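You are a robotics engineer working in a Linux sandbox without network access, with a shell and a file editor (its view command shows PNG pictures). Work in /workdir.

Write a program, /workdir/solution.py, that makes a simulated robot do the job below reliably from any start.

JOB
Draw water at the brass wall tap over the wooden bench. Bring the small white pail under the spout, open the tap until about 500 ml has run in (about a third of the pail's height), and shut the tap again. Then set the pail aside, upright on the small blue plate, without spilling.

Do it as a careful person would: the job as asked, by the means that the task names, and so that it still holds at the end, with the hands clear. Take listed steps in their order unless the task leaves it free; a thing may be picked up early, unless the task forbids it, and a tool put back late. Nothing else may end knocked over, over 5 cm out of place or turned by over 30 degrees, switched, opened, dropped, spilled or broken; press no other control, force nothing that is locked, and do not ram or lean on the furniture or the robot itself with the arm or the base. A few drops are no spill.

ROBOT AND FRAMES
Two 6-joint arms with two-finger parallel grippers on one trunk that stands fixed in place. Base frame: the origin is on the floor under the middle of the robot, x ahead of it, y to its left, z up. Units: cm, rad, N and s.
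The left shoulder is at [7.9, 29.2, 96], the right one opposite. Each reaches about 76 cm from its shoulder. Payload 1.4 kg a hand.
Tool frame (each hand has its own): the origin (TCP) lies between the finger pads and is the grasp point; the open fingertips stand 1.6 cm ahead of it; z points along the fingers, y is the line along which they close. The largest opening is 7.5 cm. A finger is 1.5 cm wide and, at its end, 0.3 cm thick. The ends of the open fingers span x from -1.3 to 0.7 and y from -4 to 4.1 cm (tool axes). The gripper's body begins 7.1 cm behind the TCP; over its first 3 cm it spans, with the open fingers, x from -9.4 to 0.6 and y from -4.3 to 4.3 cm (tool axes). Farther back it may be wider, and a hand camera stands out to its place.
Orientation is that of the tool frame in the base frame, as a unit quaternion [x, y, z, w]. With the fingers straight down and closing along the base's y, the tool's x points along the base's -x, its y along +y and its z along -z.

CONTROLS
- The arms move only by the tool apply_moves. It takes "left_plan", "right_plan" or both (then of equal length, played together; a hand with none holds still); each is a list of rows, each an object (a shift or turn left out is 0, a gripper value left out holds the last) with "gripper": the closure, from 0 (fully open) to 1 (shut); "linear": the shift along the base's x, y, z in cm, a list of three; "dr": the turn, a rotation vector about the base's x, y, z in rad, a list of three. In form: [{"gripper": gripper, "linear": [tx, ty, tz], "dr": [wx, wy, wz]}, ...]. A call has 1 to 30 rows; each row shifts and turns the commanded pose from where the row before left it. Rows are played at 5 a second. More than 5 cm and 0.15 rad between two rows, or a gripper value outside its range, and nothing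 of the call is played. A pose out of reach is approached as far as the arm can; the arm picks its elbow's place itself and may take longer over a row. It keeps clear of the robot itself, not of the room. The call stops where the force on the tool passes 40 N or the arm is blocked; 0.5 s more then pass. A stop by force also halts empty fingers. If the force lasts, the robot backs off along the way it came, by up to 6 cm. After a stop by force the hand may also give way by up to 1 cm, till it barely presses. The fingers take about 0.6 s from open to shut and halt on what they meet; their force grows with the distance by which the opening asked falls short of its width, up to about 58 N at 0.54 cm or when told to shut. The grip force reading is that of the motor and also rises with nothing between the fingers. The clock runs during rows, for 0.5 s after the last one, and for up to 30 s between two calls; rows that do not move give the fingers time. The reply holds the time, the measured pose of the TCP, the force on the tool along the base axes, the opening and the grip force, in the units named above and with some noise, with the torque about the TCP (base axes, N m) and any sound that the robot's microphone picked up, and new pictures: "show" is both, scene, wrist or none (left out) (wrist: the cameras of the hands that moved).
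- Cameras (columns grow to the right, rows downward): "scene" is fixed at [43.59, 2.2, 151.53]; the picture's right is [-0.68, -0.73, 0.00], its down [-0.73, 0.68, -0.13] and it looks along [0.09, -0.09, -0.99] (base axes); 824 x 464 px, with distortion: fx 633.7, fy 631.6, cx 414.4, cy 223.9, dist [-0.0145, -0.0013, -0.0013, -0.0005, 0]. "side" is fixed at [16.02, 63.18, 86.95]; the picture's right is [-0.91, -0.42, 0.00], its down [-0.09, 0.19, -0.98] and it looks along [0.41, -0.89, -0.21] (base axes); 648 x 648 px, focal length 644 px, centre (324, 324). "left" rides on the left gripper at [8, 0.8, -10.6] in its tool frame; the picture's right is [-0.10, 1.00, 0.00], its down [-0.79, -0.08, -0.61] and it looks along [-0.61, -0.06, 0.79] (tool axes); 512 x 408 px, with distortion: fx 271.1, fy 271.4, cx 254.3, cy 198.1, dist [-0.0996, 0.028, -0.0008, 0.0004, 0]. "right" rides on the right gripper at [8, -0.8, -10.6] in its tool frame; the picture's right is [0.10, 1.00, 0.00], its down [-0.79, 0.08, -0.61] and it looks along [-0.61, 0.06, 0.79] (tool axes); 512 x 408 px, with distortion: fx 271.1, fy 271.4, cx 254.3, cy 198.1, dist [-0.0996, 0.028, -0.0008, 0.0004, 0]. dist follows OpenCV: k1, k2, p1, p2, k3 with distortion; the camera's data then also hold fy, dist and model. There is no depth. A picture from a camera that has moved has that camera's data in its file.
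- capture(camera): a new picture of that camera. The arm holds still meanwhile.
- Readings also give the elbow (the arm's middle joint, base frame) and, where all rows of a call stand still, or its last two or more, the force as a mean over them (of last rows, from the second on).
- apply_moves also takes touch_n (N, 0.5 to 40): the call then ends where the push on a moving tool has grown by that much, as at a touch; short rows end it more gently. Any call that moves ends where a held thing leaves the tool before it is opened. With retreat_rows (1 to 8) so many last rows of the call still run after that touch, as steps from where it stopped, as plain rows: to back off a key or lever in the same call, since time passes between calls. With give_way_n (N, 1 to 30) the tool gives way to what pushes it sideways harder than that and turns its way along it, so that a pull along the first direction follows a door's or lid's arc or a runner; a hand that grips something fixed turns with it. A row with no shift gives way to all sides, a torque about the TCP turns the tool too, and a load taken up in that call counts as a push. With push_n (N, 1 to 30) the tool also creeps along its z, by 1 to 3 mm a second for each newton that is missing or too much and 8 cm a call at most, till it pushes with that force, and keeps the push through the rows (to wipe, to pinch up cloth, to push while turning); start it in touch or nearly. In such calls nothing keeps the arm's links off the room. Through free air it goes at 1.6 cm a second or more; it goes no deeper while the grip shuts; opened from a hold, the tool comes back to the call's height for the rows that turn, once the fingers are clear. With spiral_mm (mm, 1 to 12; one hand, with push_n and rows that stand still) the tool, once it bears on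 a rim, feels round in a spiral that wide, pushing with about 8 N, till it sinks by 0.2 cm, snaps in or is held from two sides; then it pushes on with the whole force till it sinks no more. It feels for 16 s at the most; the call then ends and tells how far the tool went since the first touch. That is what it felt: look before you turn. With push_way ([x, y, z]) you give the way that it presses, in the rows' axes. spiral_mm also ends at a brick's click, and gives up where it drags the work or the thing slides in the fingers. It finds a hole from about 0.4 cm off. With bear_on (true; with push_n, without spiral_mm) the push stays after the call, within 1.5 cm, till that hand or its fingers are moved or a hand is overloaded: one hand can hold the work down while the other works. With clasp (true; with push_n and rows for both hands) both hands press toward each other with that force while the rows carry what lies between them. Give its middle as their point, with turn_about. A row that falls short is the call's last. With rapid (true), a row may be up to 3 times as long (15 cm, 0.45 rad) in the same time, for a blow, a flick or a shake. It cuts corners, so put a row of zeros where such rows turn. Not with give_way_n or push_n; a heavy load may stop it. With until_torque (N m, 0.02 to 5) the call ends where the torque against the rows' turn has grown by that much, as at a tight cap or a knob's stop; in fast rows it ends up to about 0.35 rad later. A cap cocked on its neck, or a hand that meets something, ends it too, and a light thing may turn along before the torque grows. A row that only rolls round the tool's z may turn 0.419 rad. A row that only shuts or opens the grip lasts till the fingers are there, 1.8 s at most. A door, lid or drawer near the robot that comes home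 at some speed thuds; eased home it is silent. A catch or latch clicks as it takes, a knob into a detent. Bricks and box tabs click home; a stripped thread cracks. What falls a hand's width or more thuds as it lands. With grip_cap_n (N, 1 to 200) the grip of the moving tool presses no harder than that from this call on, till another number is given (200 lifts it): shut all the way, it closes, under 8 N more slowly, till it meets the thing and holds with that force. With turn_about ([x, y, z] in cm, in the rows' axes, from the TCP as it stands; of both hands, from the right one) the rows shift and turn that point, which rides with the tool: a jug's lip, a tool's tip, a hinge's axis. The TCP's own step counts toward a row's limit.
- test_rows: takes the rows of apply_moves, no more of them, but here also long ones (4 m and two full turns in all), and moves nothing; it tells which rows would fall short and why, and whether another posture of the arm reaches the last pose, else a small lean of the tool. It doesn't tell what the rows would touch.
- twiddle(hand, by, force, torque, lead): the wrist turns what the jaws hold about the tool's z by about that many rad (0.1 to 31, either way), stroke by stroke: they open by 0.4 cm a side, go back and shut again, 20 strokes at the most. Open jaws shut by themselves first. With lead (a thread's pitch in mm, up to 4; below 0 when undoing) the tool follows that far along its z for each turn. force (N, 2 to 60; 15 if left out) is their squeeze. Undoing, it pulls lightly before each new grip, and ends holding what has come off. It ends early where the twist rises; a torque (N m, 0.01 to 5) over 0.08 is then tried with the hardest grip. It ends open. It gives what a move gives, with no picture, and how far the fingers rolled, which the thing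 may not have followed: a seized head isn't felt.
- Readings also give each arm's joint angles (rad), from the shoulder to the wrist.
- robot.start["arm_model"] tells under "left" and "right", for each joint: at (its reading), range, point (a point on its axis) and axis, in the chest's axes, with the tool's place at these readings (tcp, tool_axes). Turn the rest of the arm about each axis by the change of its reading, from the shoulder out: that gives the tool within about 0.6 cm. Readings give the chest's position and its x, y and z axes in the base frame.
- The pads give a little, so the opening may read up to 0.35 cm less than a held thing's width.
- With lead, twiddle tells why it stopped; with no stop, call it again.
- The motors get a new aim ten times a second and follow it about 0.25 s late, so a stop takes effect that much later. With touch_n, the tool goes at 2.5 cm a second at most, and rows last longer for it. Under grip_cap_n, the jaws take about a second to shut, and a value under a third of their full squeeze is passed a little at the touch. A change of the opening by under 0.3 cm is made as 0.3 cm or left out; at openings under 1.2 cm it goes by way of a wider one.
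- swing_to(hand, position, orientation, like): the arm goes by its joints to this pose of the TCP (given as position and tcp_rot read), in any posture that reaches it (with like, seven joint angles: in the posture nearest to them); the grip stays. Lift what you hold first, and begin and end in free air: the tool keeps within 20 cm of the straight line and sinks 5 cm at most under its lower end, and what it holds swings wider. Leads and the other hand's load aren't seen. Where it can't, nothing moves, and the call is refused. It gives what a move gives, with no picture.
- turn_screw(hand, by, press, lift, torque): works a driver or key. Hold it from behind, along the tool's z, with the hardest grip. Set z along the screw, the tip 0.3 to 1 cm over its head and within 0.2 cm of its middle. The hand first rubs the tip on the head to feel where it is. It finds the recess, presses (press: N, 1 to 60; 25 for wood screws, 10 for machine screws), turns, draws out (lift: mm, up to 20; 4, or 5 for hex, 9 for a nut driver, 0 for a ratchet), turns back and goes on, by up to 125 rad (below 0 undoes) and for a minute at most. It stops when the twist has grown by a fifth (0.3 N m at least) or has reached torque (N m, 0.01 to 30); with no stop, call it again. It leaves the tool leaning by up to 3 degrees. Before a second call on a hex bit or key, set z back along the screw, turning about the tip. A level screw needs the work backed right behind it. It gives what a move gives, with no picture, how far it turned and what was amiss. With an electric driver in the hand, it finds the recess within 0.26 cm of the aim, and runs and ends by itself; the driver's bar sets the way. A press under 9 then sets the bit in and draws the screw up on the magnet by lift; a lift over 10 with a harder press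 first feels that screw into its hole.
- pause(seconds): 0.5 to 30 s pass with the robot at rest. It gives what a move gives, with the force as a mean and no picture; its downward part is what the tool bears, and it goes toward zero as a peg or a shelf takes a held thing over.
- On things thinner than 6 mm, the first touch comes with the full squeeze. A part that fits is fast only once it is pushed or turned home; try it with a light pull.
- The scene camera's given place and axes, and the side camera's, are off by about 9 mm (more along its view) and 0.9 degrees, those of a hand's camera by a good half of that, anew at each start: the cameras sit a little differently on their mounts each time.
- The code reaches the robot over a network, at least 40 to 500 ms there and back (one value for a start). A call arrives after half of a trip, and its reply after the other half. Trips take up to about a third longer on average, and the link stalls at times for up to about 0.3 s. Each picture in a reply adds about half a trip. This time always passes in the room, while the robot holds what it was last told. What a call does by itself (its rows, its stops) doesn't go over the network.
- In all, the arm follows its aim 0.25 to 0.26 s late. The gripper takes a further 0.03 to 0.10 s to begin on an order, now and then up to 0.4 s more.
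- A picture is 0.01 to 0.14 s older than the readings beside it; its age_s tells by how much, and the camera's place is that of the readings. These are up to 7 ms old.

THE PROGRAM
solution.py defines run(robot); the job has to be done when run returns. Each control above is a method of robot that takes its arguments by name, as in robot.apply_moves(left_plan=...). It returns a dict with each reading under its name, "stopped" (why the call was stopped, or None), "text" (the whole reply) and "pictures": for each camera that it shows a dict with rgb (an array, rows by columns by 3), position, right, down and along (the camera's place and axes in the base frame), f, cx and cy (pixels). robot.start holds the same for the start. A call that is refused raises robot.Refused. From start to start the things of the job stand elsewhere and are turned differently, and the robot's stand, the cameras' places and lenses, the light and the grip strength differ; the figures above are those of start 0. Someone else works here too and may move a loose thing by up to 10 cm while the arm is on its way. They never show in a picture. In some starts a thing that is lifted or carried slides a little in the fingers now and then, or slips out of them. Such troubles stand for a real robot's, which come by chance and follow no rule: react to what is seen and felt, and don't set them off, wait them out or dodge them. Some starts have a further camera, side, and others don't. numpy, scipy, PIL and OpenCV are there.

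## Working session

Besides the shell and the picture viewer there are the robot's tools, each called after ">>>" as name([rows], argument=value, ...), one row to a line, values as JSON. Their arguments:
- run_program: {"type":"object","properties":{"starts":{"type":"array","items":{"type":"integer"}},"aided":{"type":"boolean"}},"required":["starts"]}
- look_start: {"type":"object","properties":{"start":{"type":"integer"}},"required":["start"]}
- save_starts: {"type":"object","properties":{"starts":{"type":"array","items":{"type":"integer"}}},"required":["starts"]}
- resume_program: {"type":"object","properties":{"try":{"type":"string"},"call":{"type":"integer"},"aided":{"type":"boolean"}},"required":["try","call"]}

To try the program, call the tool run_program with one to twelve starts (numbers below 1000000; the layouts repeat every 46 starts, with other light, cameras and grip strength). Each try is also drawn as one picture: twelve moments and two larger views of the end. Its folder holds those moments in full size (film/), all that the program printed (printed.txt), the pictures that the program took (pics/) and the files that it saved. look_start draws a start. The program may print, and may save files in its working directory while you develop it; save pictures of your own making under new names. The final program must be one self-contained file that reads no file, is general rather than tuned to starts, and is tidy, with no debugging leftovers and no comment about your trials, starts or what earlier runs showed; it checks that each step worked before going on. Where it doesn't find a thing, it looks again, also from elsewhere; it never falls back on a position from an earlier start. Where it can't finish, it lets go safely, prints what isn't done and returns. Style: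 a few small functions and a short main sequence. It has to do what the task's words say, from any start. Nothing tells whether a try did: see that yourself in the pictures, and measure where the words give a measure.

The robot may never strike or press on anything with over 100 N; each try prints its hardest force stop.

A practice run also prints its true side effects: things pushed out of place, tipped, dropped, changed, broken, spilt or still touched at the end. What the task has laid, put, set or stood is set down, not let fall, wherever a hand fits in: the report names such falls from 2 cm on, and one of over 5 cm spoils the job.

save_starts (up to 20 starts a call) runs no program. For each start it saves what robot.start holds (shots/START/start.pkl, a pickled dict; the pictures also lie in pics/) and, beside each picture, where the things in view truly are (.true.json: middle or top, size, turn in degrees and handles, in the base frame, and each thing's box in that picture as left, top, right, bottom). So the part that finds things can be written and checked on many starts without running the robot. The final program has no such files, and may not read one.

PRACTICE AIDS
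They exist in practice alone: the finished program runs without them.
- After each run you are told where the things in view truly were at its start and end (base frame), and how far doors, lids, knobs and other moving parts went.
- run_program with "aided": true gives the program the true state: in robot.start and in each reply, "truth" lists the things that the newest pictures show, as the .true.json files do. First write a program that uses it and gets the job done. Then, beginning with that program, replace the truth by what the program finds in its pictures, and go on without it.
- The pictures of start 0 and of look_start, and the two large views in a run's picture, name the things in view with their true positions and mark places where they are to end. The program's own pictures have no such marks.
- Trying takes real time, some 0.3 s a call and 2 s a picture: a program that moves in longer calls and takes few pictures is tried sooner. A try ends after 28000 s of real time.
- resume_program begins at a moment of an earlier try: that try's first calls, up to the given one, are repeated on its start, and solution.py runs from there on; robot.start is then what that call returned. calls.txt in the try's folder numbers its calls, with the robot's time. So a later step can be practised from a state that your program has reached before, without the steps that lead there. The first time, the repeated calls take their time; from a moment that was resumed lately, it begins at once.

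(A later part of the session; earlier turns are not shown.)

```bash
cd /workdir && cat p1.py p2.py dbg.py > solution.py && wc -l p1.py p2.py dbg.py && cat p2.py
```

```text
  203 p1.py
  513 p2.py
   63 dbg.py
  779 total


def find_fingertips(view, width):
    """How far the fingertips appear from where they belong, for a view placed in the tool frame; None if unclear."""
    expected = np.array([[0.7, side * (width / 2 + 0.15), 1.6] for side in (-1, 1)])
    rays = []
    for u, v in view.pixels(expected).round().astype(int) - 28:
        dark = view.light[v:v + 60, u:u + 56] < -0.6
        labels = cv2.connectedComponents(dark.astype(np.uint8))[1]
        rows, columns = np.nonzero(dark & np.isin(labels, labels[-1]))
        if len(rows) < 30 or rows.min() == 0 or np.sum(rows < rows.min() + 10) > 110:
            return None
        tip = np.array([u + columns[rows <= rows.min() + 1].mean(), v + rows.min()])
        rays.append(view.camera[:3, :3] @ np.r_[(tip - view.centre) / view.focal, 1])
    depths, miss = np.linalg.lstsq(np.c_[-rays[0], rays[1]], expected[1] - expected[0], rcond=None)[:2]
    shift = view.camera[:3, 3] + depths @ rays / 2 - expected.mean(0)
    return shift if norm(shift) < 2 and miss < 0.3 ** 2 else None


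# ---------------------------------------------------------------- moving

LEAD, SLACK = 6.5, 2.7


def aim(position, heading, tilt):
    """A tool pose with the fingers swung up from straight down by tilt, toward heading."""
    return frame(position, (0, 0, heading)) @ frame(turn=(0, 180 - tilt, 0))


def change(start, end):
    """The shift and turn, about the base's axes, from one pose to another."""
    return np.r_[end[:3, 3] - start[:3, 3], turn_of(end @ inv(start))]


def changed(pose, by):
    return frame(pose[:3, 3] + by[:3], by[3:]) @ frame(turn=turn_of(pose))


def size(by):
    """The size of a change in cm, with three degrees counted as one."""
    return max(norm(by[:3]), norm(by[3:]) / 3)


class Hand:
    """One arm. fix is the true tool pose, and load the held pail's pose, each within the tool pose as read."""

    def __init__(self, job, side):
        self.job, self.side, self.sign = job, side, 1 if side == "left" else -1
        self.shoulder = np.array([7.9, 29.2 * self.sign])
        self.fix, self.load, self.tips = np.eye(4), None, []
        self.command, self.slack = self.read(), np.zeros(6)

    @property
    def width(self):
        return self.job.readings[self.side + "_grip_width"]

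    def read(self):
        turn = Rotation.from_quat(self.job.readings[self.side + "_tcp_rot"]).as_rotvec()
        return frame(self.job.readings[self.side + "_position"], np.degrees(turn))

    def play(self, rows, **options):
        return self.job.note(self.job.robot.apply_moves(**{self.side + "_plan": rows}, **options))

    def grip(self, width):
        self.play([{"gripper": 1 - width / 7.5}])

    def follow(self, poses, pace=1.0, start=None):
        """Move the command as from start (else the pose as read) through these poses, easing in and out.

        A laden arm that comes to rest over LEAD behind its command counts as blocked. So the command then drops back
        by some slack, too little to undo the joints' friction, and takes that slack up again in the next move.
        """
        before, lead = self.read(), change(self.read(), self.command)
        start = before if start is None else start
        way = np.array([change(start, pose) for pose in [start, *poses]])
        legs = np.diff(way, axis=0)
        effort = np.r_[0, np.cumsum(np.maximum(norm(legs[:, :3], axis=1) / 2.8, norm(legs[:, 3:], axis=1) / 5))]
        share = (1 - np.cos(np.linspace(0, np.pi, int(min(effort[-1] / pace + size(self.slack) / 2 + 3.5, 27))))) / 2
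        way = np.transpose([np.interp(min(effort[-1], 26) * share, effort, column) for column in way.T])
        way, self.slack = way + np.outer(share, self.slack), np.zeros(6)
        worst = max((change(pose, changed(self.command, way[-1])) for pose in (before, poses[-1])), key=lambda by: norm(by[:3]))
        if self.load is not None and norm(worst[:3]) > LEAD:
            self.slack = worst * min(norm(worst[:3]) - LEAD, SLACK) / norm(worst[:3])
            way = np.r_[way, way[-1] - np.outer((0, 0, 0.5, 1), self.slack)]
        turns = Rotation.from_rotvec(np.radians(way[:, 3:]))
        rows = zip(np.diff(way[:, :3], axis=0).tolist(), (turns[1:] * turns[:-1].inv()).as_rotvec().tolist())
        stopped = self.play([{"linear": shift, "dr": turn} for shift, turn in rows])["stopped"]
        self.command = changed(self.command, way[-1])
        if stopped:
            self.command, self.slack = self.read() if self.load is None else before, 0.7 * lead
        return stopped

    def relax(self, pose=None):
        """Stop straining: take the command back to a pose, else to where the hand is."""
        self.slack = np.zeros(6)
        self.follow([self.read() if pose is None else pose], 0.25, self.command)

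    def go(self, *poses, point=None, pace=1.0, within=1.5):
        """Take a point of the hand through these true poses, make up for the arm's lag, and tell what is left."""
        poses = [pose @ inv(self.fix if point is None else point) for pose in poses]
        for _ in range(3):
            stopped = self.follow(poses, pace)
            if stopped:
                raise Trouble(f"the {self.side} arm stopped: {stopped}")
            poses, miss = poses[-1:], size(change(self.read(), poses[-1]))
            if miss < within:
                break
        return miss

    def bring(self, pose, stride):
        """Take the held pail to a pose in strides short enough for the soft arm; back off if it is held up."""
        start = self.read() @ self.load
        way = change(start, pose)
        for share in np.linspace(0, 1, 2 + int(size(way) / stride))[1:]:
            if self.width < 0.1:
                raise Trouble("the pail slipped out of the fingers")
            command, step = self.command, changed(start, share * way)
            step[2, 3] += max(0, min(self.job.height(pose), 1) - self.job.height(step))
            if self.go(step, point=self.load, pace=0.35, within=0.6) > 1.2:
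                self.relax(command)
                return False
        return True

    def heading(self, place):
        """The way to face a place so that the arm is neither stretched nor cramped, and the hand misses the spout."""
        way = place[:2] - self.shoulder
        easy = bearing(way) + self.sign * np.clip(1.5 * (norm(way) - 46), -30, 22)
        return np.interp(norm(place[:2] - self.job.spout()), (10, 20), (max(easy, -8), easy))

    def watch(self, place, distance, aside=0):
        """Put the camera so far back from and above a place that it shows clear of the fingers."""
        way = place[:2] - self.shoulder
        back = norm(way) - np.clip(norm(way) - distance, 16, 42)
        above = max(distance, back)
        pose = frame(place, (0, 0, bearing(way) + aside)) @ aim((-back, 0, above), 0, 66 - bearing((back, above)))
        pose = pose @ frame((-8, 0, 10.6))
        if size(change(self.read() @ self.fix, pose)) > 3:
            self.go(pose, within=2.5)

    def rest(self):
        self.go(aim((30, 30 * self.sign, 88), 0, 10), within=3)

    def let_go(self):
        """Open the fingers and draw them back and up."""
        self.load = None
        self.grip(4.5)
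        self.go(frame((0, 0, 4)) @ self.read() @ self.fix @ frame((0, 0, -6)), pace=0.5)
        self.grip(7.5)


# ---------------------------------------------------------------- the job

STANDING, CARRIED = (9, 9, 1, 5, 5, 0.01), (2, 2, 1.5, 6, 6, 0.01)     # doubts about the pail's state
ANYWHERE = (22, 42)
LEAN0, LEAN1, ROOM = 28, 20, 1.95
HEADROOM = 61.0                                                        # the highest that the rim passes under the spout
WANTED, OPENING, FLOW = 495, 32, 23.2                                  # water in ml; turn of the tap; ml/s expected there


class Job:
    def __init__(self, robot):
        self.robot, self.readings = robot, robot.start
        self.left, self.right = Hand(self, "left"), Hand(self, "right")
        ring = lambda radius: [cylinder((0, 0, 0), (0, 0, 0), radius, True)]
        self.tap = Thing("tap", tap_parts(), EDGE, (64, 0, TAP_Z, 0, 0, 0), (15, 20, 0.01, 0.01, 0.01, 0.01))
        self.plate = Thing("plate", ring(PLATE_RADIUS), EDGE, (48, 0, PLATE_Z, 0, 0, 0), (22, 42, 0.01, 0.01, 0.01, 0.01))
        self.pail = Thing("pail", ring(RIM_RADIUS), RIDGE, (48, -5, BENCH_Z + PAIL_HEIGHT, 0, 0, 0), (22, 42, 0.4, 1, 1, 0.01))
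        self.things, self.surveyed = [self.tap, self.plate, self.pail], np.eye(4)
        self.seconds, self.flow, self.running, self.stoop, self.regrips = 0.0, FLOW, False, 0.0, 2

    @property
    def volume(self):
        return self.seconds * self.flow

    def note(self, reply):
        """Keep a reply's readings, and follow the held pail: as its curved wall slides out, the fingers close up."""
        widths = self.left.width, self.right.width
        self.readings = reply
        for hand, width in zip((self.left, self.right), widths):
            if hand.load is not None:
                hand.load = hand.load @ frame((0, 0, 4 * (hand.width - width)))
                pose = hand.read() @ hand.load
                self.pail.state, self.pail.doubt = np.r_[pose[:3, 3], turn_of(pose)], np.array(CARRIED)
        return reply

    def other(self, hand):
        return self.left if hand is self.right else self.right

    def look(self, hand, things, sway=2.5):
        """Take a picture with this hand's camera and learn from it where these things and the hand are."""
        picture = hand.play([{"linear": [0, 0, 0]}], show="wrist")["pictures"][hand.side]
        axes = Rotation.from_matrix(np.transpose([picture["right"], picture["down"], picture["along"]]))
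        mount = inv(hand.read()) @ frame(picture["position"], np.degrees(axes.as_rotvec()))
        view = View(picture, mount)
        shift = find_fingertips(view, hand.width) if 3 < hand.width < 7 else None
        view.shift = shift
        hand.tips += [] if shift is None else [shift]
        mount = frame(-np.median(hand.tips or [np.zeros(3)], axis=0)) @ mount
        view.camera = hand.read() @ hand.fix @ mount
        view.seen = recognise(view, things, [1.0] * 3 + [sway] * 3)
        hand.fix = inv(hand.read()) @ view.camera @ inv(mount)
        for thing in view.seen:
            thing.doubt[:2] = np.minimum(thing.doubt[:2], 0.01 if thing is self.tap else 9)
        return view

    def survey(self):
        """Find the three things; seen together they also tell how the right hand's camera is truly turned."""
        self.left.rest()
        self.pail.doubt[:2] = self.plate.doubt[:2] = ANYWHERE
        seen, most = set(), 0
        for place in ((50, -10, 55), (55, 5, 60), (42, -25, 52), (42, 10, 50)):
            self.right.watch(np.array(place), 38)
            view = self.look(self.right, self.things)
            seen.update(view.seen)
            if len(view.seen) > most:
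                most, self.surveyed = len(view.seen), self.right.fix
            if len(seen) == 3:
                return
        raise Trouble("tap, plate and pail were not all found")

    def see(self, landmark, skip=0):
        """Get the pail and a landmark into one picture of the right hand's, from other places too if need be."""
        for distance, aside in ((27, 0), (30, 20), (30, -20), (40, 0))[skip:]:
            self.right.fix = self.surveyed
            self.right.watch(0.6 * self.pail.at + 0.4 * landmark.at, distance, aside)
            view = self.look(self.right, self.things, 0.2)
            if self.pail in view.seen and landmark in view.seen:
                if self.left.load is not None:
                    self.left.load = inv(self.left.read()) @ frame(self.pail.at, self.pail.state[3:])
                return view
        raise Trouble(f"the pail was not seen with the {landmark.name}")

    def spout(self):
        return (self.tap.at + SPOUT)[:2]

    def on_bench(self):
        """Whether the pail, if it stands, stands clear of the plate."""
        return norm(self.pail.at[:2] - self.plate.at[:2]) > PLATE_RADIUS + BASE_RADIUS + 1

    def before_spout(self, distance):
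        return self.spout() + distance * np.array([-0.76, 0.65])

    def height(self, pose, margin=0.7):
        """How far the pail in this pose is above bench and plate, with the plate's rim taken wider by a margin."""
        base = cylinder((0, 0, -PAIL_HEIGHT), (0, 0, -PAIL_HEIGHT), BASE_RADIUS, True) @ pose.T
        radii = np.array([6.1, 8.6, PLATE_RADIUS, 9]) + margin * np.array([-1, -1, 1, 3])
        floor = np.interp(norm(base[:, :2] - self.plate.at[:2], axis=1), radii, (WELL_Z, PLATE_Z, PLATE_Z, BENCH_Z))
        return np.min(base[:, 2] - floor)

    def standing(self, hand, place, lean=0, margin=0):
        """The pail's pose with its mouth over a place, leant toward the spout, and its base just touching."""
        way = self.spout() - place
        pose = (frame((*place, 0), lean * np.cross((0, 0, 1), (*way, 0)) / norm(way))
                @ frame(turn=(0, 0, hand.heading(place) + 0.6 * min(lean, 0))))
        return frame((0, 0, -self.height(pose, margin))) @ pose

    def carried(self, hand, place):
        """The pail's pose when carried at a place: low, and where room is short ducking under the spout."""
        gap = norm(place - self.spout())
        most = np.interp(norm(self.spout() - hand.shoulder), (59, 63), (LEAN0, LEAN1)) * np.interp(gap, (3.5, 4.5, 8, 13), (0, 1, 1, 0))
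        for lean in np.linspace(0, most, 15):
            pose = self.standing(hand, place, lean, np.clip(gap / 7, 0.7, 2))
            room = HEADROOM + RIM_RADIUS * np.sin(np.radians(lean)) - pose[2, 3]
            if room > ROOM:
                break
        tight = min(room / 2 - 0.15, 1.2) - self.stoop
        return frame((0, 0, np.interp(gap, (3.5, 4.5, 8.4, 12), (1.2, tight, tight, 2.5)))) @ pose

    def hold(self, goal, landmark, within=1):
        """Bring the pail to a pose, and correct it till the right hand's camera shows it there."""
        for _ in range(4):
            if not self.left.bring(goal(), 1.5 if self.volume else 3):
                self.stoop = min(self.stoop + 0.4, 0.8)
            self.see(landmark)
            if size(change(self.left.read() @ self.left.load, goal())) < within:
                return
        raise Trouble("the pail did not get to its place")

    def carry(self, hand, place):
        """Carry the pail to a place on a spiral round the spout, in legs that shorten toward it."""
        start, end = (complex(*(point - self.spout())) for point in (self.pail.at[:2], place))
        spiral = np.log(end / start)
        for share in np.linspace(0, 1, 2 + int(abs(spiral) / 0.27))[1:]:
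            step = start * np.exp(share * spiral)
            goal = lambda: self.carried(hand, self.spout() + (step.real, step.imag))
            if hand is self.left and abs(step) < 11:
                self.hold(goal, self.tap)
            elif hand.width < 0.45 and self.regrips and self.on_bench():
                self.regrips -= 1
                self.set_down(hand, self.pail.at[:2].copy())
                raise Trouble("the pail has slid too far in the fingers")
            elif not hand.bring(goal(), 3):
                raise Trouble("the pail was held up on its way")

    def pinch(self, hand, shift, tilt):
        """A tool pose near the place where this hand pinches the pail's wall."""
        pail = frame(self.pail.at, self.pail.state[3:]) @ frame(turn=(0, 0, hand.heading(self.pail.at)))
        return pail @ frame((1.7, 6.3 * hand.sign, -2.4), (-5.7 * hand.sign, 0, 0)) @ aim(shift, 0, tilt)

    def approach(self, hand):
        """Come down over the pail, following it with the hand's camera till it keeps its place."""
        self.other(hand).rest()
        hand.grip(6)
        for height in (13, 7, 7, 7):
            if self.on_bench():
                self.pail.state[2:], self.pail.doubt[2:5] = (BENCH_Z + PAIL_HEIGHT, 0, 0, 0), (0.3, 1, 1)
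            before = self.pail.at.copy()
            shy = np.interp(norm(before[:2] - self.spout()), (0, 12), (3, 0))
            hand.go(self.pinch(hand, (-4 - shy, (shy - 2) * hand.sign, height), 28), within=1)
            if self.pail not in self.look(hand, self.things).seen:
                break
            if height < 10 and norm(self.pail.at - before) < 1.5:
                return
        raise Trouble("the pail is not where it was")

    def take(self, hand):
        """Pinch the pail's wall and lift it; the fingers' gap tells if the rim lies too deep or too shallow in them."""
        self.approach(hand)
        if size(change(hand.read(), hand.command)) > 2.5:
            hand.command = hand.read()
        if hand.go(self.pinch(hand, (-2, 0, 4.1), 52), self.pinch(hand, (0, 0, 0), 58), pace=0.6, within=0.7) > 0.7:
            hand.relax()
        for tries_left in (2, 1, 0):
            hand.grip(0)
            if 0.72 < hand.width < 1.6 or hand.width < 0.1 or not tries_left:
                break
            rise = frame((0, 0, 0.8 * np.sign(hand.width - 1)))
            hand.grip(5)
            hand.go(rise @ hand.read() @ hand.fix, pace=0.4, within=0.35)
        if not 0.4 < hand.width < 1.6:
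            raise Trouble("the fingers missed the pail's rim")
        hand.load = inv(hand.read()) @ frame(self.pail.at, self.pail.state[3:]) @ frame(turn=(0, 0, hand.heading(self.pail.at)))
        if self.volume:
            outward = frame(turn=(0, 0, bearing(self.pail.at[:2] - hand.shoulder)))[:3, :3]
            sag = np.r_[outward @ (3, 0, 5), outward @ (0, -8, 0)] * self.volume / WANTED
            hand.follow([changed(hand.read(), sag)], 0.35)
        hand.bring(self.carried(hand, self.pail.at[:2]), 3)

    def set_down(self, hand, place):
        """Lower the pail till it stands at a place close below it, and take the hand away."""
        hand.follow([frame((0, 0, -1.5)) @ self.standing(hand, place) @ inv(hand.load)], pace=0.15)
        hand.relax()
        self.pail.state, self.pail.doubt = np.r_[self.standing(hand, place)[:3, 3], 0, 0, 0], np.array(STANDING)
        hand.let_go()
        hand.rest()

    def free_spot(self):
        """The place on the bench nearest to the pail where either hand can pinch it."""
        x, y = np.meshgrid(self.tap.at[0] + np.arange(-25, -5), np.arange(-35, 25))
        spots = np.c_[x.ravel(), y.ravel()]
        away = lambda place: norm(spots - place[:2], axis=1)
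        lack = np.max([away(self.left.shoulder) - 52, away(self.right.shoulder) - 56,
                       18.5 - away(self.plate.at), 16 - away(self.spout()), 0 * x.ravel()], axis=0)
        return spots[np.argmin(30 * lack + away(self.pail.at))]

    def fetch(self):
        """Get the pail into the left hand; the right hand first passes it over if it stands too far off."""
        if norm(self.pail.at[:2] - self.left.shoulder) > 57 and norm(self.pail.at[:2] - self.spout()) > 8:
            self.take(self.right)
            self.carry(self.right, self.free_spot())
            self.set_down(self.right, self.pail.at[:2].copy())
        self.take(self.left)

    def grasp_tap(self):
        """Pinch the end of the tap's front rod."""
        hand, cross = self.right, frame(self.tap.at, self.tap.state[3:])
        hand.grip(4.5)
        for back, above in ((11, 1), (7, 0.5)):
            hand.go(cross @ aim((-back, 0, above), 0, 72), within=0.8)
            if not self.look(hand, [self.tap]).seen:
                raise Trouble("the tap was not seen between the fingers")
        hand.go(frame(self.tap.at, self.tap.state[3:]) @ aim((-3.4, 0, 0.2), 0, 72), pace=0.4, within=0.3)
        hand.grip(0)
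        if not 0.6 < hand.width < 1.5:
            raise Trouble("the fingers missed the tap")

    def work_tap(self, seconds):
        """Let the water run for so long, press the tap shut against its stop and let go."""
        self.grasp_tap()
        hand, angle, held = self.right, self.tap.state[5], self.right.read()
        axis = (held @ inv(held @ hand.fix) @ frame(self.tap.at))[:3, 3]
        swing = lambda to: frame(axis, (0, 0, to - angle)) @ frame(-axis) @ held
        self.running, opening, began = True, OPENING if seconds else angle, self.readings["clock"]
        left_over = lambda: began + seconds - self.readings["clock"]
        stopped = hand.follow([swing(to) for to in np.linspace(angle, opening, 5)[1:]])
        hand.play([{"linear": [0, 0, 0]}], show="wrist")  # DEBUG
        while left_over() > 0.4 and self.left.width > 0.1 and not stopped:
            self.note(self.robot.pause(seconds=float(np.clip(left_over() - 0.3, 0.5, 1.2))))
        self.seconds += seconds - left_over() if seconds else 0
        closing = [swing(to) for to in np.linspace(opening, 0, 5)[1:]] + [frame((0, 1.2, 0)) @ swing(-6)]
        for _ in range(3):
            stopped = hand.follow(closing, start=None if stopped else swing(opening))
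            if not stopped:
                break
        hand.follow([swing(-2)], start=closing[-1])
        self.tap.state[5] = 0
        hand.let_go()

    def check_shut(self):
        """See from above how the tap's cross stands, and shut the tap again till it is back in its place."""
        for _ in range(3):
            self.right.fix = self.surveyed
            self.right.watch(self.tap.at + 0.75 * SPOUT, 27)
            self.tap.doubt[5] = 20
            seen = self.look(self.right, self.things, 0.2).seen
            self.tap.doubt[5] = 0.01
            print("LEVEL head %.1f" % self.tap.state[5])  # DEBUG
            if self.tap in seen and self.tap.state[5] < 4:
                self.tap.state[5], self.running = 0, False
                return
            self.work_tap(0)
        raise Trouble("the tap did not shut")

    def measure(self, landmark):
        """Correct the tap's flow by the water line: in part where the time bears it out, wholly where two views do."""
        amounts = []
        for skip in range(3):
            view = self.see(landmark, skip)
            amount, upright = gauge(view, self.pail), norm(self.pail.state[3:5]) < 7
            print("LEVEL %.1f s, timed %.0f, gauge %.0f (%.3f) %s" % (self.seconds, self.volume, amount, view.water[0], upright))  # DEBUG
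            if abs(amount - self.volume) < 0.3 * self.volume:
                self.flow += (amount / self.seconds - self.flow) * (0.5 if upright else 0.15)
                return
            if any(abs(amount - other) < 0.1 * other for other in amounts):
                self.flow = amount / self.seconds
                return
            amounts.append(amount)
        print("The water line is unclear; going by the time that the tap ran.")

    def fill(self):
        """Hold the pail under the spout, leant clear of the right hand, and draw in goes, measuring after each."""
        hand, place = self.left, self.before_spout(3.5)
        if norm(self.pail.at[:2] - self.spout()) > 10:
            self.carry(hand, self.before_spout(10))
        self.carry(hand, place)
        for _ in range(4):
            self.hold(lambda: frame((0, 0, 1.6)) @ self.standing(hand, self.before_spout(3.2), -14, 1), self.tap, 1.5)
            self.work_tap(min(WANTED - self.volume, 280) / self.flow)
            self.check_shut()
            if self.volume > 0.8 * WANTED:
                self.hold(lambda: self.carried(hand, place), self.tap)
            self.measure(self.tap)
            if self.volume > 0.9 * WANTED:
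                return
        raise Trouble("the water did not rise in the pail")

    def serve(self):
        """Carry the pail to the plate, after it if it has been moved, and stand it in its middle."""
        hand = self.left
        for _ in range(3):
            place = self.plate.at[:2].copy()
            if norm(place - self.spout()) > 10 > norm(self.pail.at[:2] - self.spout()):
                self.carry(hand, self.before_spout(10))
            self.carry(hand, self.plate.at[:2])
            self.see(self.plate)
            if norm(self.plate.at[:2] - self.pail.at[:2]) < 3:
                break
        self.hold(lambda: frame((0, 0, 1.2)) @ self.standing(hand, self.plate.at[:2]), self.plate)
        self.set_down(hand, self.plate.at[:2])

    def inspect(self):
        """Make sure that the pail stands upright in the middle of the plate, with its water."""
        self.measure(self.plate)
        off, lean = norm(self.pail.at[:2] - self.plate.at[:2]), norm(self.pail.state[3:5])
        print("LEVEL off %.1f lean %.1f" % (off, lean))  # DEBUG
        if off > 2 or lean > 7:
            raise Trouble("the pail does not stand upright on the plate")
        if self.volume < 0.85 * WANTED:
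            raise Trouble("the pail holds too little water")

    def secure(self):
        """Free each hand but a left one that holds the pail, and see that the tap is shut."""
        for hand in (self.right, self.left):
            if hand.width < 0.1 or hand.load is None and hand.width < 7:
                hand.let_go()
        if self.right.load is not None:
            self.set_down(self.right, self.pail.at[:2].copy())
        if self.running:
            self.check_shut()

    def work(self):
        """Do what is left of the job."""
        self.secure()
        if self.left.load is None:
            self.survey()
            self.fetch()
        if self.volume < 0.88 * WANTED:
            self.fill()
        self.serve()
        self.inspect()

    def leave(self):
        """Stand the pail where it is, if it is still held, and take both hands away."""
        if self.left.load is not None:
            self.set_down(self.left, self.pail.at[:2].copy())
        self.left.rest()
        self.right.rest()


def run(robot):
    job, done = Job(robot), False
    for _ in range(8):
        try:
            job.work()
            done = True
            break
        except (Trouble, robot.Refused) as trouble:
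            print("TROUBLE", job.readings["clock"], trouble)
    for step in (job.secure, job.leave):
        with suppress(Trouble, robot.Refused):
            step()
    print(f"About {job.volume:.0f} ml drawn; the tap", "may not be shut;" if job.running else "is shut;",
          "the pail stands on the plate." if done else "NOT DONE: the filled pail is not standing on the plate.")
```

```bash
cd /workdir && cat p1.py
```

```text
"""Draw about 500 ml at the wall tap into the pail, and stand the pail on the plate.

The left hand carries the pail by its rim; the right hand works the tap and lends its camera.
Lengths are in cm, angles in degrees, poses are 4x4 matrices in the base frame.
"""
from contextlib import suppress

import cv2
import numpy as np
from numpy.linalg import inv, norm
from scipy.ndimage import map_coordinates
from scipy.optimize import least_squares
from scipy.spatial.transform import Rotation

BENCH_Z, WELL_Z, PLATE_Z, TAP_Z = 45.0, 45.8, 47.3, 74.2    # bench top, plate well and rim, tap cross
PAIL_HEIGHT, RIM_RADIUS, BASE_RADIUS, INNER_RADIUS, PLATE_RADIUS = 14.0, 6.92, 5.6, 5.45, 8.9
SPOUT = np.array([-4.9, 0.0, -11.6])                         # outlet, from the middle of the tap's cross
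EDGE, RIDGE = ((-1, 1.0), (1, -1.0)), ((-2, -0.5), (0, 1.0), (2, -0.5))   # (offset, weight) across a line


class Trouble(Exception):
    """A step did not work."""


def frame(shift=(0, 0, 0), turn=(0, 0, 0)):
    """The pose with this position and rotation vector."""
    pose = np.eye(4)
    pose[:3, :3], pose[:3, 3] = Rotation.from_rotvec(np.radians(turn)).as_matrix(), shift
    return pose


def turn_of(pose):
    return np.degrees(Rotation.from_matrix(pose[:3, :3]).as_rotvec())


def bearing(way):
    return np.degrees(np.arctan2(way[1], way[0]))


def cylinder(a, b, radius, turns=False):
    """Points round both ends of a cylinder; the fourth column marks parts that turn with their thing."""
    axis = np.subtract(b, a) + [0, 0, 1e-9]
    across = np.linalg.svd([axis])[2][1:]
    angles = np.linspace(0, 2 * np.pi, 64, endpoint=False)
    ring = radius * np.c_[np.cos(angles), np.sin(angles)] @ across
    return np.c_[np.r_[ring + a, ring + b], np.full(128, turns)]


def tap_parts():
    bend = [(0, 0, -5.1), (-2.8, 0, -5.1), (-4.2, 0, -5.95), (-4.9, 0, -8.1), SPOUT]
    rods = np.array([(1, 0, 0), (0, 1, 0), (-1, 0, 0), (0, -1, 0)])
    return ([cylinder(a, b, 1.03) for a, b in zip(bend, bend[1:])]
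            + [cylinder((0, 0, -4.9), (5.6, 0, -4.9), 1.2), cylinder((5.6, 0, -4.9), (5.8, 0, -4.9), 2.9)]
            + [cylinder((0, 0, a), (0, 0, b), r) for a, b, r in ((-6.5, -2.85, 1.5), (-3, 0, 0.95), (-0.9, 0.5, 1.2))]
            + [cylinder(a * rod, b * rod, r, True) for rod in rods for a, b, r in ((0, 3.45, 0.4), (3, 3.25, 0.58))])


# ---------------------------------------------------------------- seeing

class Thing:
    """A shape to look for: its state (position, rotation vector) and how far each of these six may be off."""

    def __init__(self, name, parts, profile, state, doubt):
        self.name, self.parts, self.profile = name, parts, profile
        self.state, self.doubt = np.array(state, float), np.array(doubt, float)

    @property
    def at(self):
        return self.state[:3]

    def place(self, points, state):
        turned = Rotation.from_rotvec(np.radians(state[3:])).apply(points[:, :3])
        return state[:3] + np.where(points[:, 3:] > 0.5, turned, points[:, :3])


class View:
    """A picture, freed of distortion, with a map for each thing of how much its pixels look like that thing."""

    def __init__(self, picture, camera):
        self.camera = camera
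        self.focal, self.centre = np.array([picture["f"], picture["fy"]]), np.array([picture["cx"], picture["cy"]])
        lens = np.r_[np.c_[np.diag(self.focal), self.centre], [[0, 0, 1]]]
        rgb = cv2.undistort(picture["rgb"].astype(np.float32), lens, np.array(picture["dist"], float))
        rgb = cv2.GaussianBlur(rgb, (0, 0), 0.7) + 20
        rgb /= np.median(rgb[rgb[..., 2] >= np.percentile(rgb[..., 2], 85)], axis=0)
        log = np.log(rgb)
        self.light, warmth = log.mean(2), log[..., :2].mean(2) - log[..., 2]
        ridge = cv2.morphologyEx(rgb[..., 2], cv2.MORPH_TOPHAT, np.ones((9, 9)))
        brass = np.clip((warmth + 0.25 * np.minimum(self.light, 0)) / 0.4, 0, 1)
        self.cues = {"tap": np.where(self.light < -0.6, cv2.morphologyEx(brass, cv2.MORPH_CLOSE, np.ones((15, 15))), brass),
                     "plate": np.clip(0.5 - warmth / 0.6, 0, 1) * (cv2.erode(warmth, np.ones((9, 9))) < -0.15),
                     "pail": np.tanh(ridge / 0.12) * (self.light > -0.6),
                     "water": -self.light - warmth}

    def pixels(self, points, camera=None):
        camera = self.camera if camera is None else camera
        local = (points - camera[:3, 3]) @ camera[:3, :3]
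        return local[..., :2] / np.maximum(local[..., 2:], 1) * self.focal + self.centre

    def response(self, name, profile, pixels, normals, width):
        """How well lines through these pixels, lying across these normals, match a profile."""
        cue = cv2.GaussianBlur(self.cues[name], (0, 0), width / 2)
        return sum(weight * map_coordinates(cue, np.moveaxis(pixels + offset * width * normals, -1, 0)[::-1],
                                            order=1, mode="nearest") for offset, weight in profile)

    def outline(self, thing, state):
        """Points along a thing's silhouette, in its own frame, and their outward normals in the picture."""
        covered, points, normals = np.zeros(self.light.shape, np.float32), [], []
        for part in thing.parts:
            pixels = self.pixels(thing.place(part, state))
            hull = cv2.convexHull(pixels.astype(np.float32), returnPoints=False)[:, 0]
            cv2.fillConvexPoly(covered, pixels[hull].round().astype(np.int32), 1)
            hull = np.r_[hull, hull[0]]
            sides = np.diff(pixels[hull], axis=0)
            length = np.r_[0, np.cumsum(norm(sides, axis=1))]
            along = np.arange(0.1, length[-1], max(2.5, length[-1] / 150))
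            points.append(np.transpose([np.interp(along, length, column) for column in part[hull].T]))
            sides = sides[np.searchsorted(length, along) - 1]
            normals.append(sides[:, ::-1] * [1, -1] / norm(sides, axis=1)[:, None])
        points, normals = np.vstack(points), np.vstack(normals)
        beside = self.pixels(thing.place(points, state)) + 2 * normals
        free = map_coordinates(covered, beside.T[::-1], order=0) == 0
        return points[free], normals[free]

    def search(self, thing):
        """The state, on a grid round the expected one, at which a thing's outline matches best."""
        points, normals = self.outline(thing, thing.state)
        some = slice(None, None, max(1, len(points) // 60))
        distance = norm(thing.at - self.camera[:3, 3])
        step = max(0.5, distance / 70)
        shifts = np.stack(np.meshgrid(*[np.linspace(-reach, reach, int(2 * reach / step) | 1)
                                        for reach in thing.doubt[:3] + 3.5]), -1).reshape(-1, 1, 3)
        placed, width = thing.place(points[some], thing.state), 250 * step / distance
        score = np.concatenate([self.response(thing.name, thing.profile, self.pixels(placed + batch), normals[some], width).sum(1)
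                                for batch in np.array_split(shifts, 1 + len(shifts) // 4000)])
        return thing.state + np.r_[shifts[score.argmax(), 0], 0, 0, 0]

    def trace(self, thing, state, camera, reach):
        """Outline points whose line is found within reach pixels, and their share of the outline in the picture."""
        points, normals = self.outline(thing, state)
        pixels, offsets = self.pixels(thing.place(points, state), camera), np.arange(-reach, reach + 0.1, 0.2)
        tried = pixels[:, None] + offsets[:, None] * normals[:, None]
        response = self.response(thing.name, thing.profile, tried, normals[:, None], 1.4)
        best = response.argmax(1)
        shown = np.all((pixels > 0) & (pixels < self.light.shape[::-1]), axis=1)
        found = shown & (response.max(1) > 0.15) & (best > 0) & (best < len(offsets) - 1)
        return (points[found], normals[found], tried[found, best[found]]), found.mean() / max(shown.mean(), 0.7)


def fit(view, camera, things, states, doubt):
    """Adjust the camera's pose and the things' states till the outlines lie on the picture's lines."""
    expected = np.r_[np.zeros(6), np.ravel([thing.state for thing in things])]
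    doubt = np.r_[doubt, np.ravel([thing.doubt for thing in things])]
    values = np.ravel(states)

    def misfit(values, traces, slack):
        offset, *states = values.reshape(-1, 6)
        moved = camera @ frame(offset[:3], offset[3:])
        gaps = [((view.pixels(thing.place(points, state), moved) - pixels) * normals).sum(1)
                for thing, state, (points, normals, pixels) in zip(things, states, traces)]
        return np.r_[slack * np.arctan(np.concatenate(gaps) / slack) / 1.5, (values - expected) / doubt]

    for reach in (11, 8, 5, 3, 2, 2):
        offset, *states = values.reshape(-1, 6)
        view.camera = camera @ frame(offset[:3], offset[3:])
        traces, shares = zip(*[view.trace(thing, state, view.camera, reach) for thing, state in zip(things, states)])
        values = least_squares(misfit, values, args=(traces, reach / 2), x_scale="jac", max_nfev=8).x
    view.traces = traces
    return values.reshape(-1, 6), shares[-1]


def recognise(view, things, doubt):
    """Find those things that the picture shows, and update their states and the view's camera."""
    camera, seen, states = view.camera, [], np.zeros((1, 6))
    view.shares = {}
    for thing in things:
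        trial, share = fit(view, camera, seen + [thing], np.r_[states, [view.search(thing)]], doubt)
        view.shares[thing.name] = round(share, 2)
        if share > (0.3 if thing.name == "plate" else 0.45):
            seen, states = seen + [thing], trial
        view.camera = camera @ frame(states[0, :3], states[0, 3:])
    for thing, state in zip(seen, states[1:]):
        thing.state = state
    return seen


def gauge(view, pail):
    """The water in the pail in ml, from the line that it draws on the far wall."""
    pose, flare = frame(pail.at, pail.state[3:]), (RIM_RADIUS - BASE_RADIUS) / PAIL_HEIGHT
    eye, levels = (inv(pose) @ view.camera)[:3, 3], np.arange(1, 11, 0.05)[:, None]
    angles = np.radians(bearing(-eye) + np.arange(-75, 76))
    outward = np.array([np.cos(angles), np.sin(angles)])
    slant = pose[2, :2] @ outward / pose[2, 2]
    radius = (INNER_RADIUS + flare * levels) / (1 + flare * slant)
    wall = np.dstack([radius * outward[0], radius * outward[1], levels - PAIL_HEIGHT - radius * slant])
    mouth = wall + (eye - wall) * wall[..., 2:] / (wall[..., 2:] - eye[2])
    pixels = view.pixels(wall @ pose[:3, :3].T + pail.at)
    cue = cv2.blur(map_coordinates(view.cues["water"], pixels.T[::-1], order=1).T, (9, 5))
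    steps = np.where(norm(mouth, axis=2)[:-12] < RIM_RADIUS - 0.6, cue[:-12] - cue[12:], 0)
    score = np.median(steps, axis=1)
    level = levels[score.argmax() + 6, 0]
    view.water = score.max(), level
    return np.pi * (INNER_RADIUS + flare * level / 2) ** 2 * (level - 0.5) if score.max() > 0.04 else 0.0
```

```bash
cd /workdir && cat dbg.py && cat sh.sh && cat rv.py && ls runs | tail -20
```

```text
# ---- debugging appendix
import pickle, sys, traceback
np.set_printoptions(precision=2, suppress=True, linewidth=200)
TR = {}; LOG = []; N = [0, 0]
def _caller():
    return '<'.join(f.name for f in traceback.extract_stack()[::-1][2:7] if f.name not in ('_go','_follow','_look','_play','_run','<module>','run','see','go','bring','_bring','<lambda>'))
_note0 = Job.note
def _note(self, reply):
    N[0] += 1
    ex = [l for l in reply['text'].split('\n') if not l.startswith(('left_', 'right_', 'chest', 'clock', 'stops so far')) and 'joints allow' not in l]
    if ex or reply['stopped']: print('    TEXT', N[0], reply['stopped'], str(ex)[:330])
    if reply.get('pictures'): TR.update({t['name']: t for t in reply.get('truth') or []}); self.fresh = [t['name'] for t in reply.get('truth') or []]
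    if reply.get('pictures') and self.right.width < 2 and self.right.load is None and 'tap head' in self.fresh: print('    HEAD', N[0], reply['clock'], TR['tap head']['now'])
    if reply.get('pictures'): N[1] += 1
    return _note0(self, reply)
Job.note = _note
_follow0 = Hand.follow
def _follow(self, poses, *a, **k):
    st = _follow0(self, poses, *a, **k); R = self.read(); s = self.side; r = self.job.readings
    print(' %3d %s t%.1f' % (N[0], s[0], r['clock']), _caller()[:22], 'to', poses[-1][:3, 3], 'err', R[:3, 3] - poses[-1][:3, 3], turn_of(R @ inv(poses[-1])).round(1), 'F', r[s + '_ft_force'], 'w', self.width, 'el', r[s + '_joint angles'][3], 'ht %.0f/%.0f' % (bearing(R[:2, 2]), np.degrees(np.arccos(-R[2, 2]))), 'lag', change(R, self.command).round(1), 'slack %.1f' % norm(self.slack[:3]) if self.slack.any() else '')
    return st
Hand.follow = _follow
_bring0 = Hand.bring
def _bring(self, *a):
    ok = _bring0(self, *a)
    if not ok: print('LEVEL held up', N[0], _caller()[:20])
    return ok
Hand.bring = _bring
_grip0 = Hand.grip
def _grip(self, w, *a):
    _grip0(self, w, *a); print(' %3d %s grip' % (N[0], self.side[0]), w, '->', self.width, self.job.readings[self.side + '_finger_force'])
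Hand.grip = _grip
_look0 = Job.look
def _look(self, hand, *a):
    prior = dict(fix=hand.fix.copy(), things=[(t.state.copy(), t.doubt.copy()) for t in (self.tap, self.plate, self.pail)], side=hand.side, names=[t.name for t in a[0]], sway=(a[1:] or [2.5])[0])
    v = _look0(self, hand, *a)
    prior.update(n=N[0], k=N[1], read=hand.read(), width=hand.width, who=_caller(), clock=self.readings['clock'], truth={k: TR[k] for k in self.fresh}, post=[t.state.copy() for t in (self.tap, self.plate, self.pail)], camera=v.camera, tips=np.median(hand.tips or [np.zeros(3)], axis=0))
    LOG.append(prior)
    T = hand.read() @ hand.fix
    print('LOOK %d %s t%.1f' % (N[0], hand.side, self.readings['clock']), _caller()[:30], {k: float(x) for k, x in v.shares.items()}, 'fix', T[:3, 3] - hand.read()[:3, 3], turn_of(T @ inv(hand.read())), 'tips', v.shift)
    off = np.array(TR['tap head']['centre'][:2] + [0]) - [*self.tap.at[:2], 0] if 'tap head' in TR else np.zeros(3)
    o = '        '
    if self.tap in v.seen: o += 'head %.1f (true %s) anchor %s ' % (self.tap.state[5], TR.get('tap head', {}).get('now'), off[:2])
    if self.plate in v.seen: o += 'plate %s true %s ' % ((self.plate.at + off)[:2], TR.get('side plate', {}).get('centre'))
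    if self.pail in v.seen:
        P = frame(self.pail.at, self.pail.state[3:]); t = TR.get('small berry pail', {})
        o += 'pail %s lean %.1f true %s %s' % (P[:3, 3] - 7 * P[:3, 2] + off, np.degrees(np.arccos(P[2, 2])), t.get('centre'), t.get('tilt'))
    print(o)
    return v
Job.look = _look
_run = run
def run(robot):
    TR.clear(); LOG.clear(); N[:] = [0, 0]
    TR.update({t['name']: t for t in robot.start.get('truth') or []})
    import contextlib, time; t0 = time.time(); c0 = time.process_time()
    with open('log.txt', 'w') as f, contextlib.redirect_stdout(f):
        try: _run(robot)
        except Exception: traceback.print_exc(file=sys.stdout)
    print(''.join(l for l in open('log.txt') if l.startswith(('TROUBLE', 'Trace', '  File', 'LEVEL', 'About', 'The water')) or 'Error' in l)[-1100:])
    import resource; print('real %.0f s, cpu %.0f s, %d MB' % (time.time() - t0, time.process_time() - c0, resource.getrusage(0).ru_maxrss / 1024))
    pickle.dump(LOG, open('log.pkl', 'wb'))
#!/bin/bash
# sh.sh run from to : compact log lines for calls in a range
awk -v a=$2 -v b=$3 '{n=($1=="LOOK"||$1=="TEXT"||$1=="HEAD")?$2:$1; if(n+0>0)c=n+0; if(c>=a&&c<=b)print}' runs/$1/log.txt | grep -v " watch<\| rest<\|stops so far" | sed -E 's/ +/ /g; s/\[ /[/g; s/ \]/]/g; s/ tips None//; s/anchor \[[^]]*\] //' | cut -c1-${4:-200}
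"""python3 rv.py run [call numbers]: redo the vision of a run's looks and draw it"""
import sys,glob,pickle,time,importlib; from vt import *
def looks(run):
    L=pickle.load(open(glob.glob(f'runs/{run}*/log.pkl')[0],'rb')); d=glob.glob(f'runs/{run}*')[0]
    fs=sorted(f for f in glob.glob(d+'/pics/*.png') if not f.split('/')[-1].startswith('000'))
    for l in L:
        l['file']=fs[l['k']-1]; yield l
def redo(l):
    p=pic(l['file']); C=l['read']@l['fix']@frame(-l.get('tips',np.zeros(3)))@inv(l['read'])@cam(p); v=View(p,C)
    th=things((0,0),(0,0),(0,0,0))
    for t,(s,d) in zip(th,l['things']): t.state,t.doubt=s.copy(),d.copy()
    v.seen=recognise(v,[t for t in th if t.name in l.get('names',[t.name])],[1.]*3+[l.get('sway',2.5)]*3); v.things=th
    return p,v
if __name__=='__main__':
    ims=[]
    for l in looks(sys.argv[1]):
        if len(sys.argv)>2 and str(l['n']) not in sys.argv[2:]: continue
        p,v=redo(l); im=drawn(p,v,v.seen); print(l['n'],l['file'],l['who'],{k:float(x) for k,x in v.shares.items()})
        cv2.putText(im,f"{l['n']} {l['who'][:20]} "+' '.join('%.2f'%x for x in v.shares.values()),(3,400),0,.45,(0,255,0),1); ims.append(im)
    mont(ims,'v/a.png',3 if len(ims)<=12 else 4,512 if len(ims)<=12 else 400)
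037_start4
037_start41
037_start5
038_start5
039_start21
039_start35
040_start35
041_start3
042_start10
042_start14
042_start16
042_start24
042_start29
042_start3
042_start33
042_start34
042_start35
042_start4
042_start41
042_start44
```

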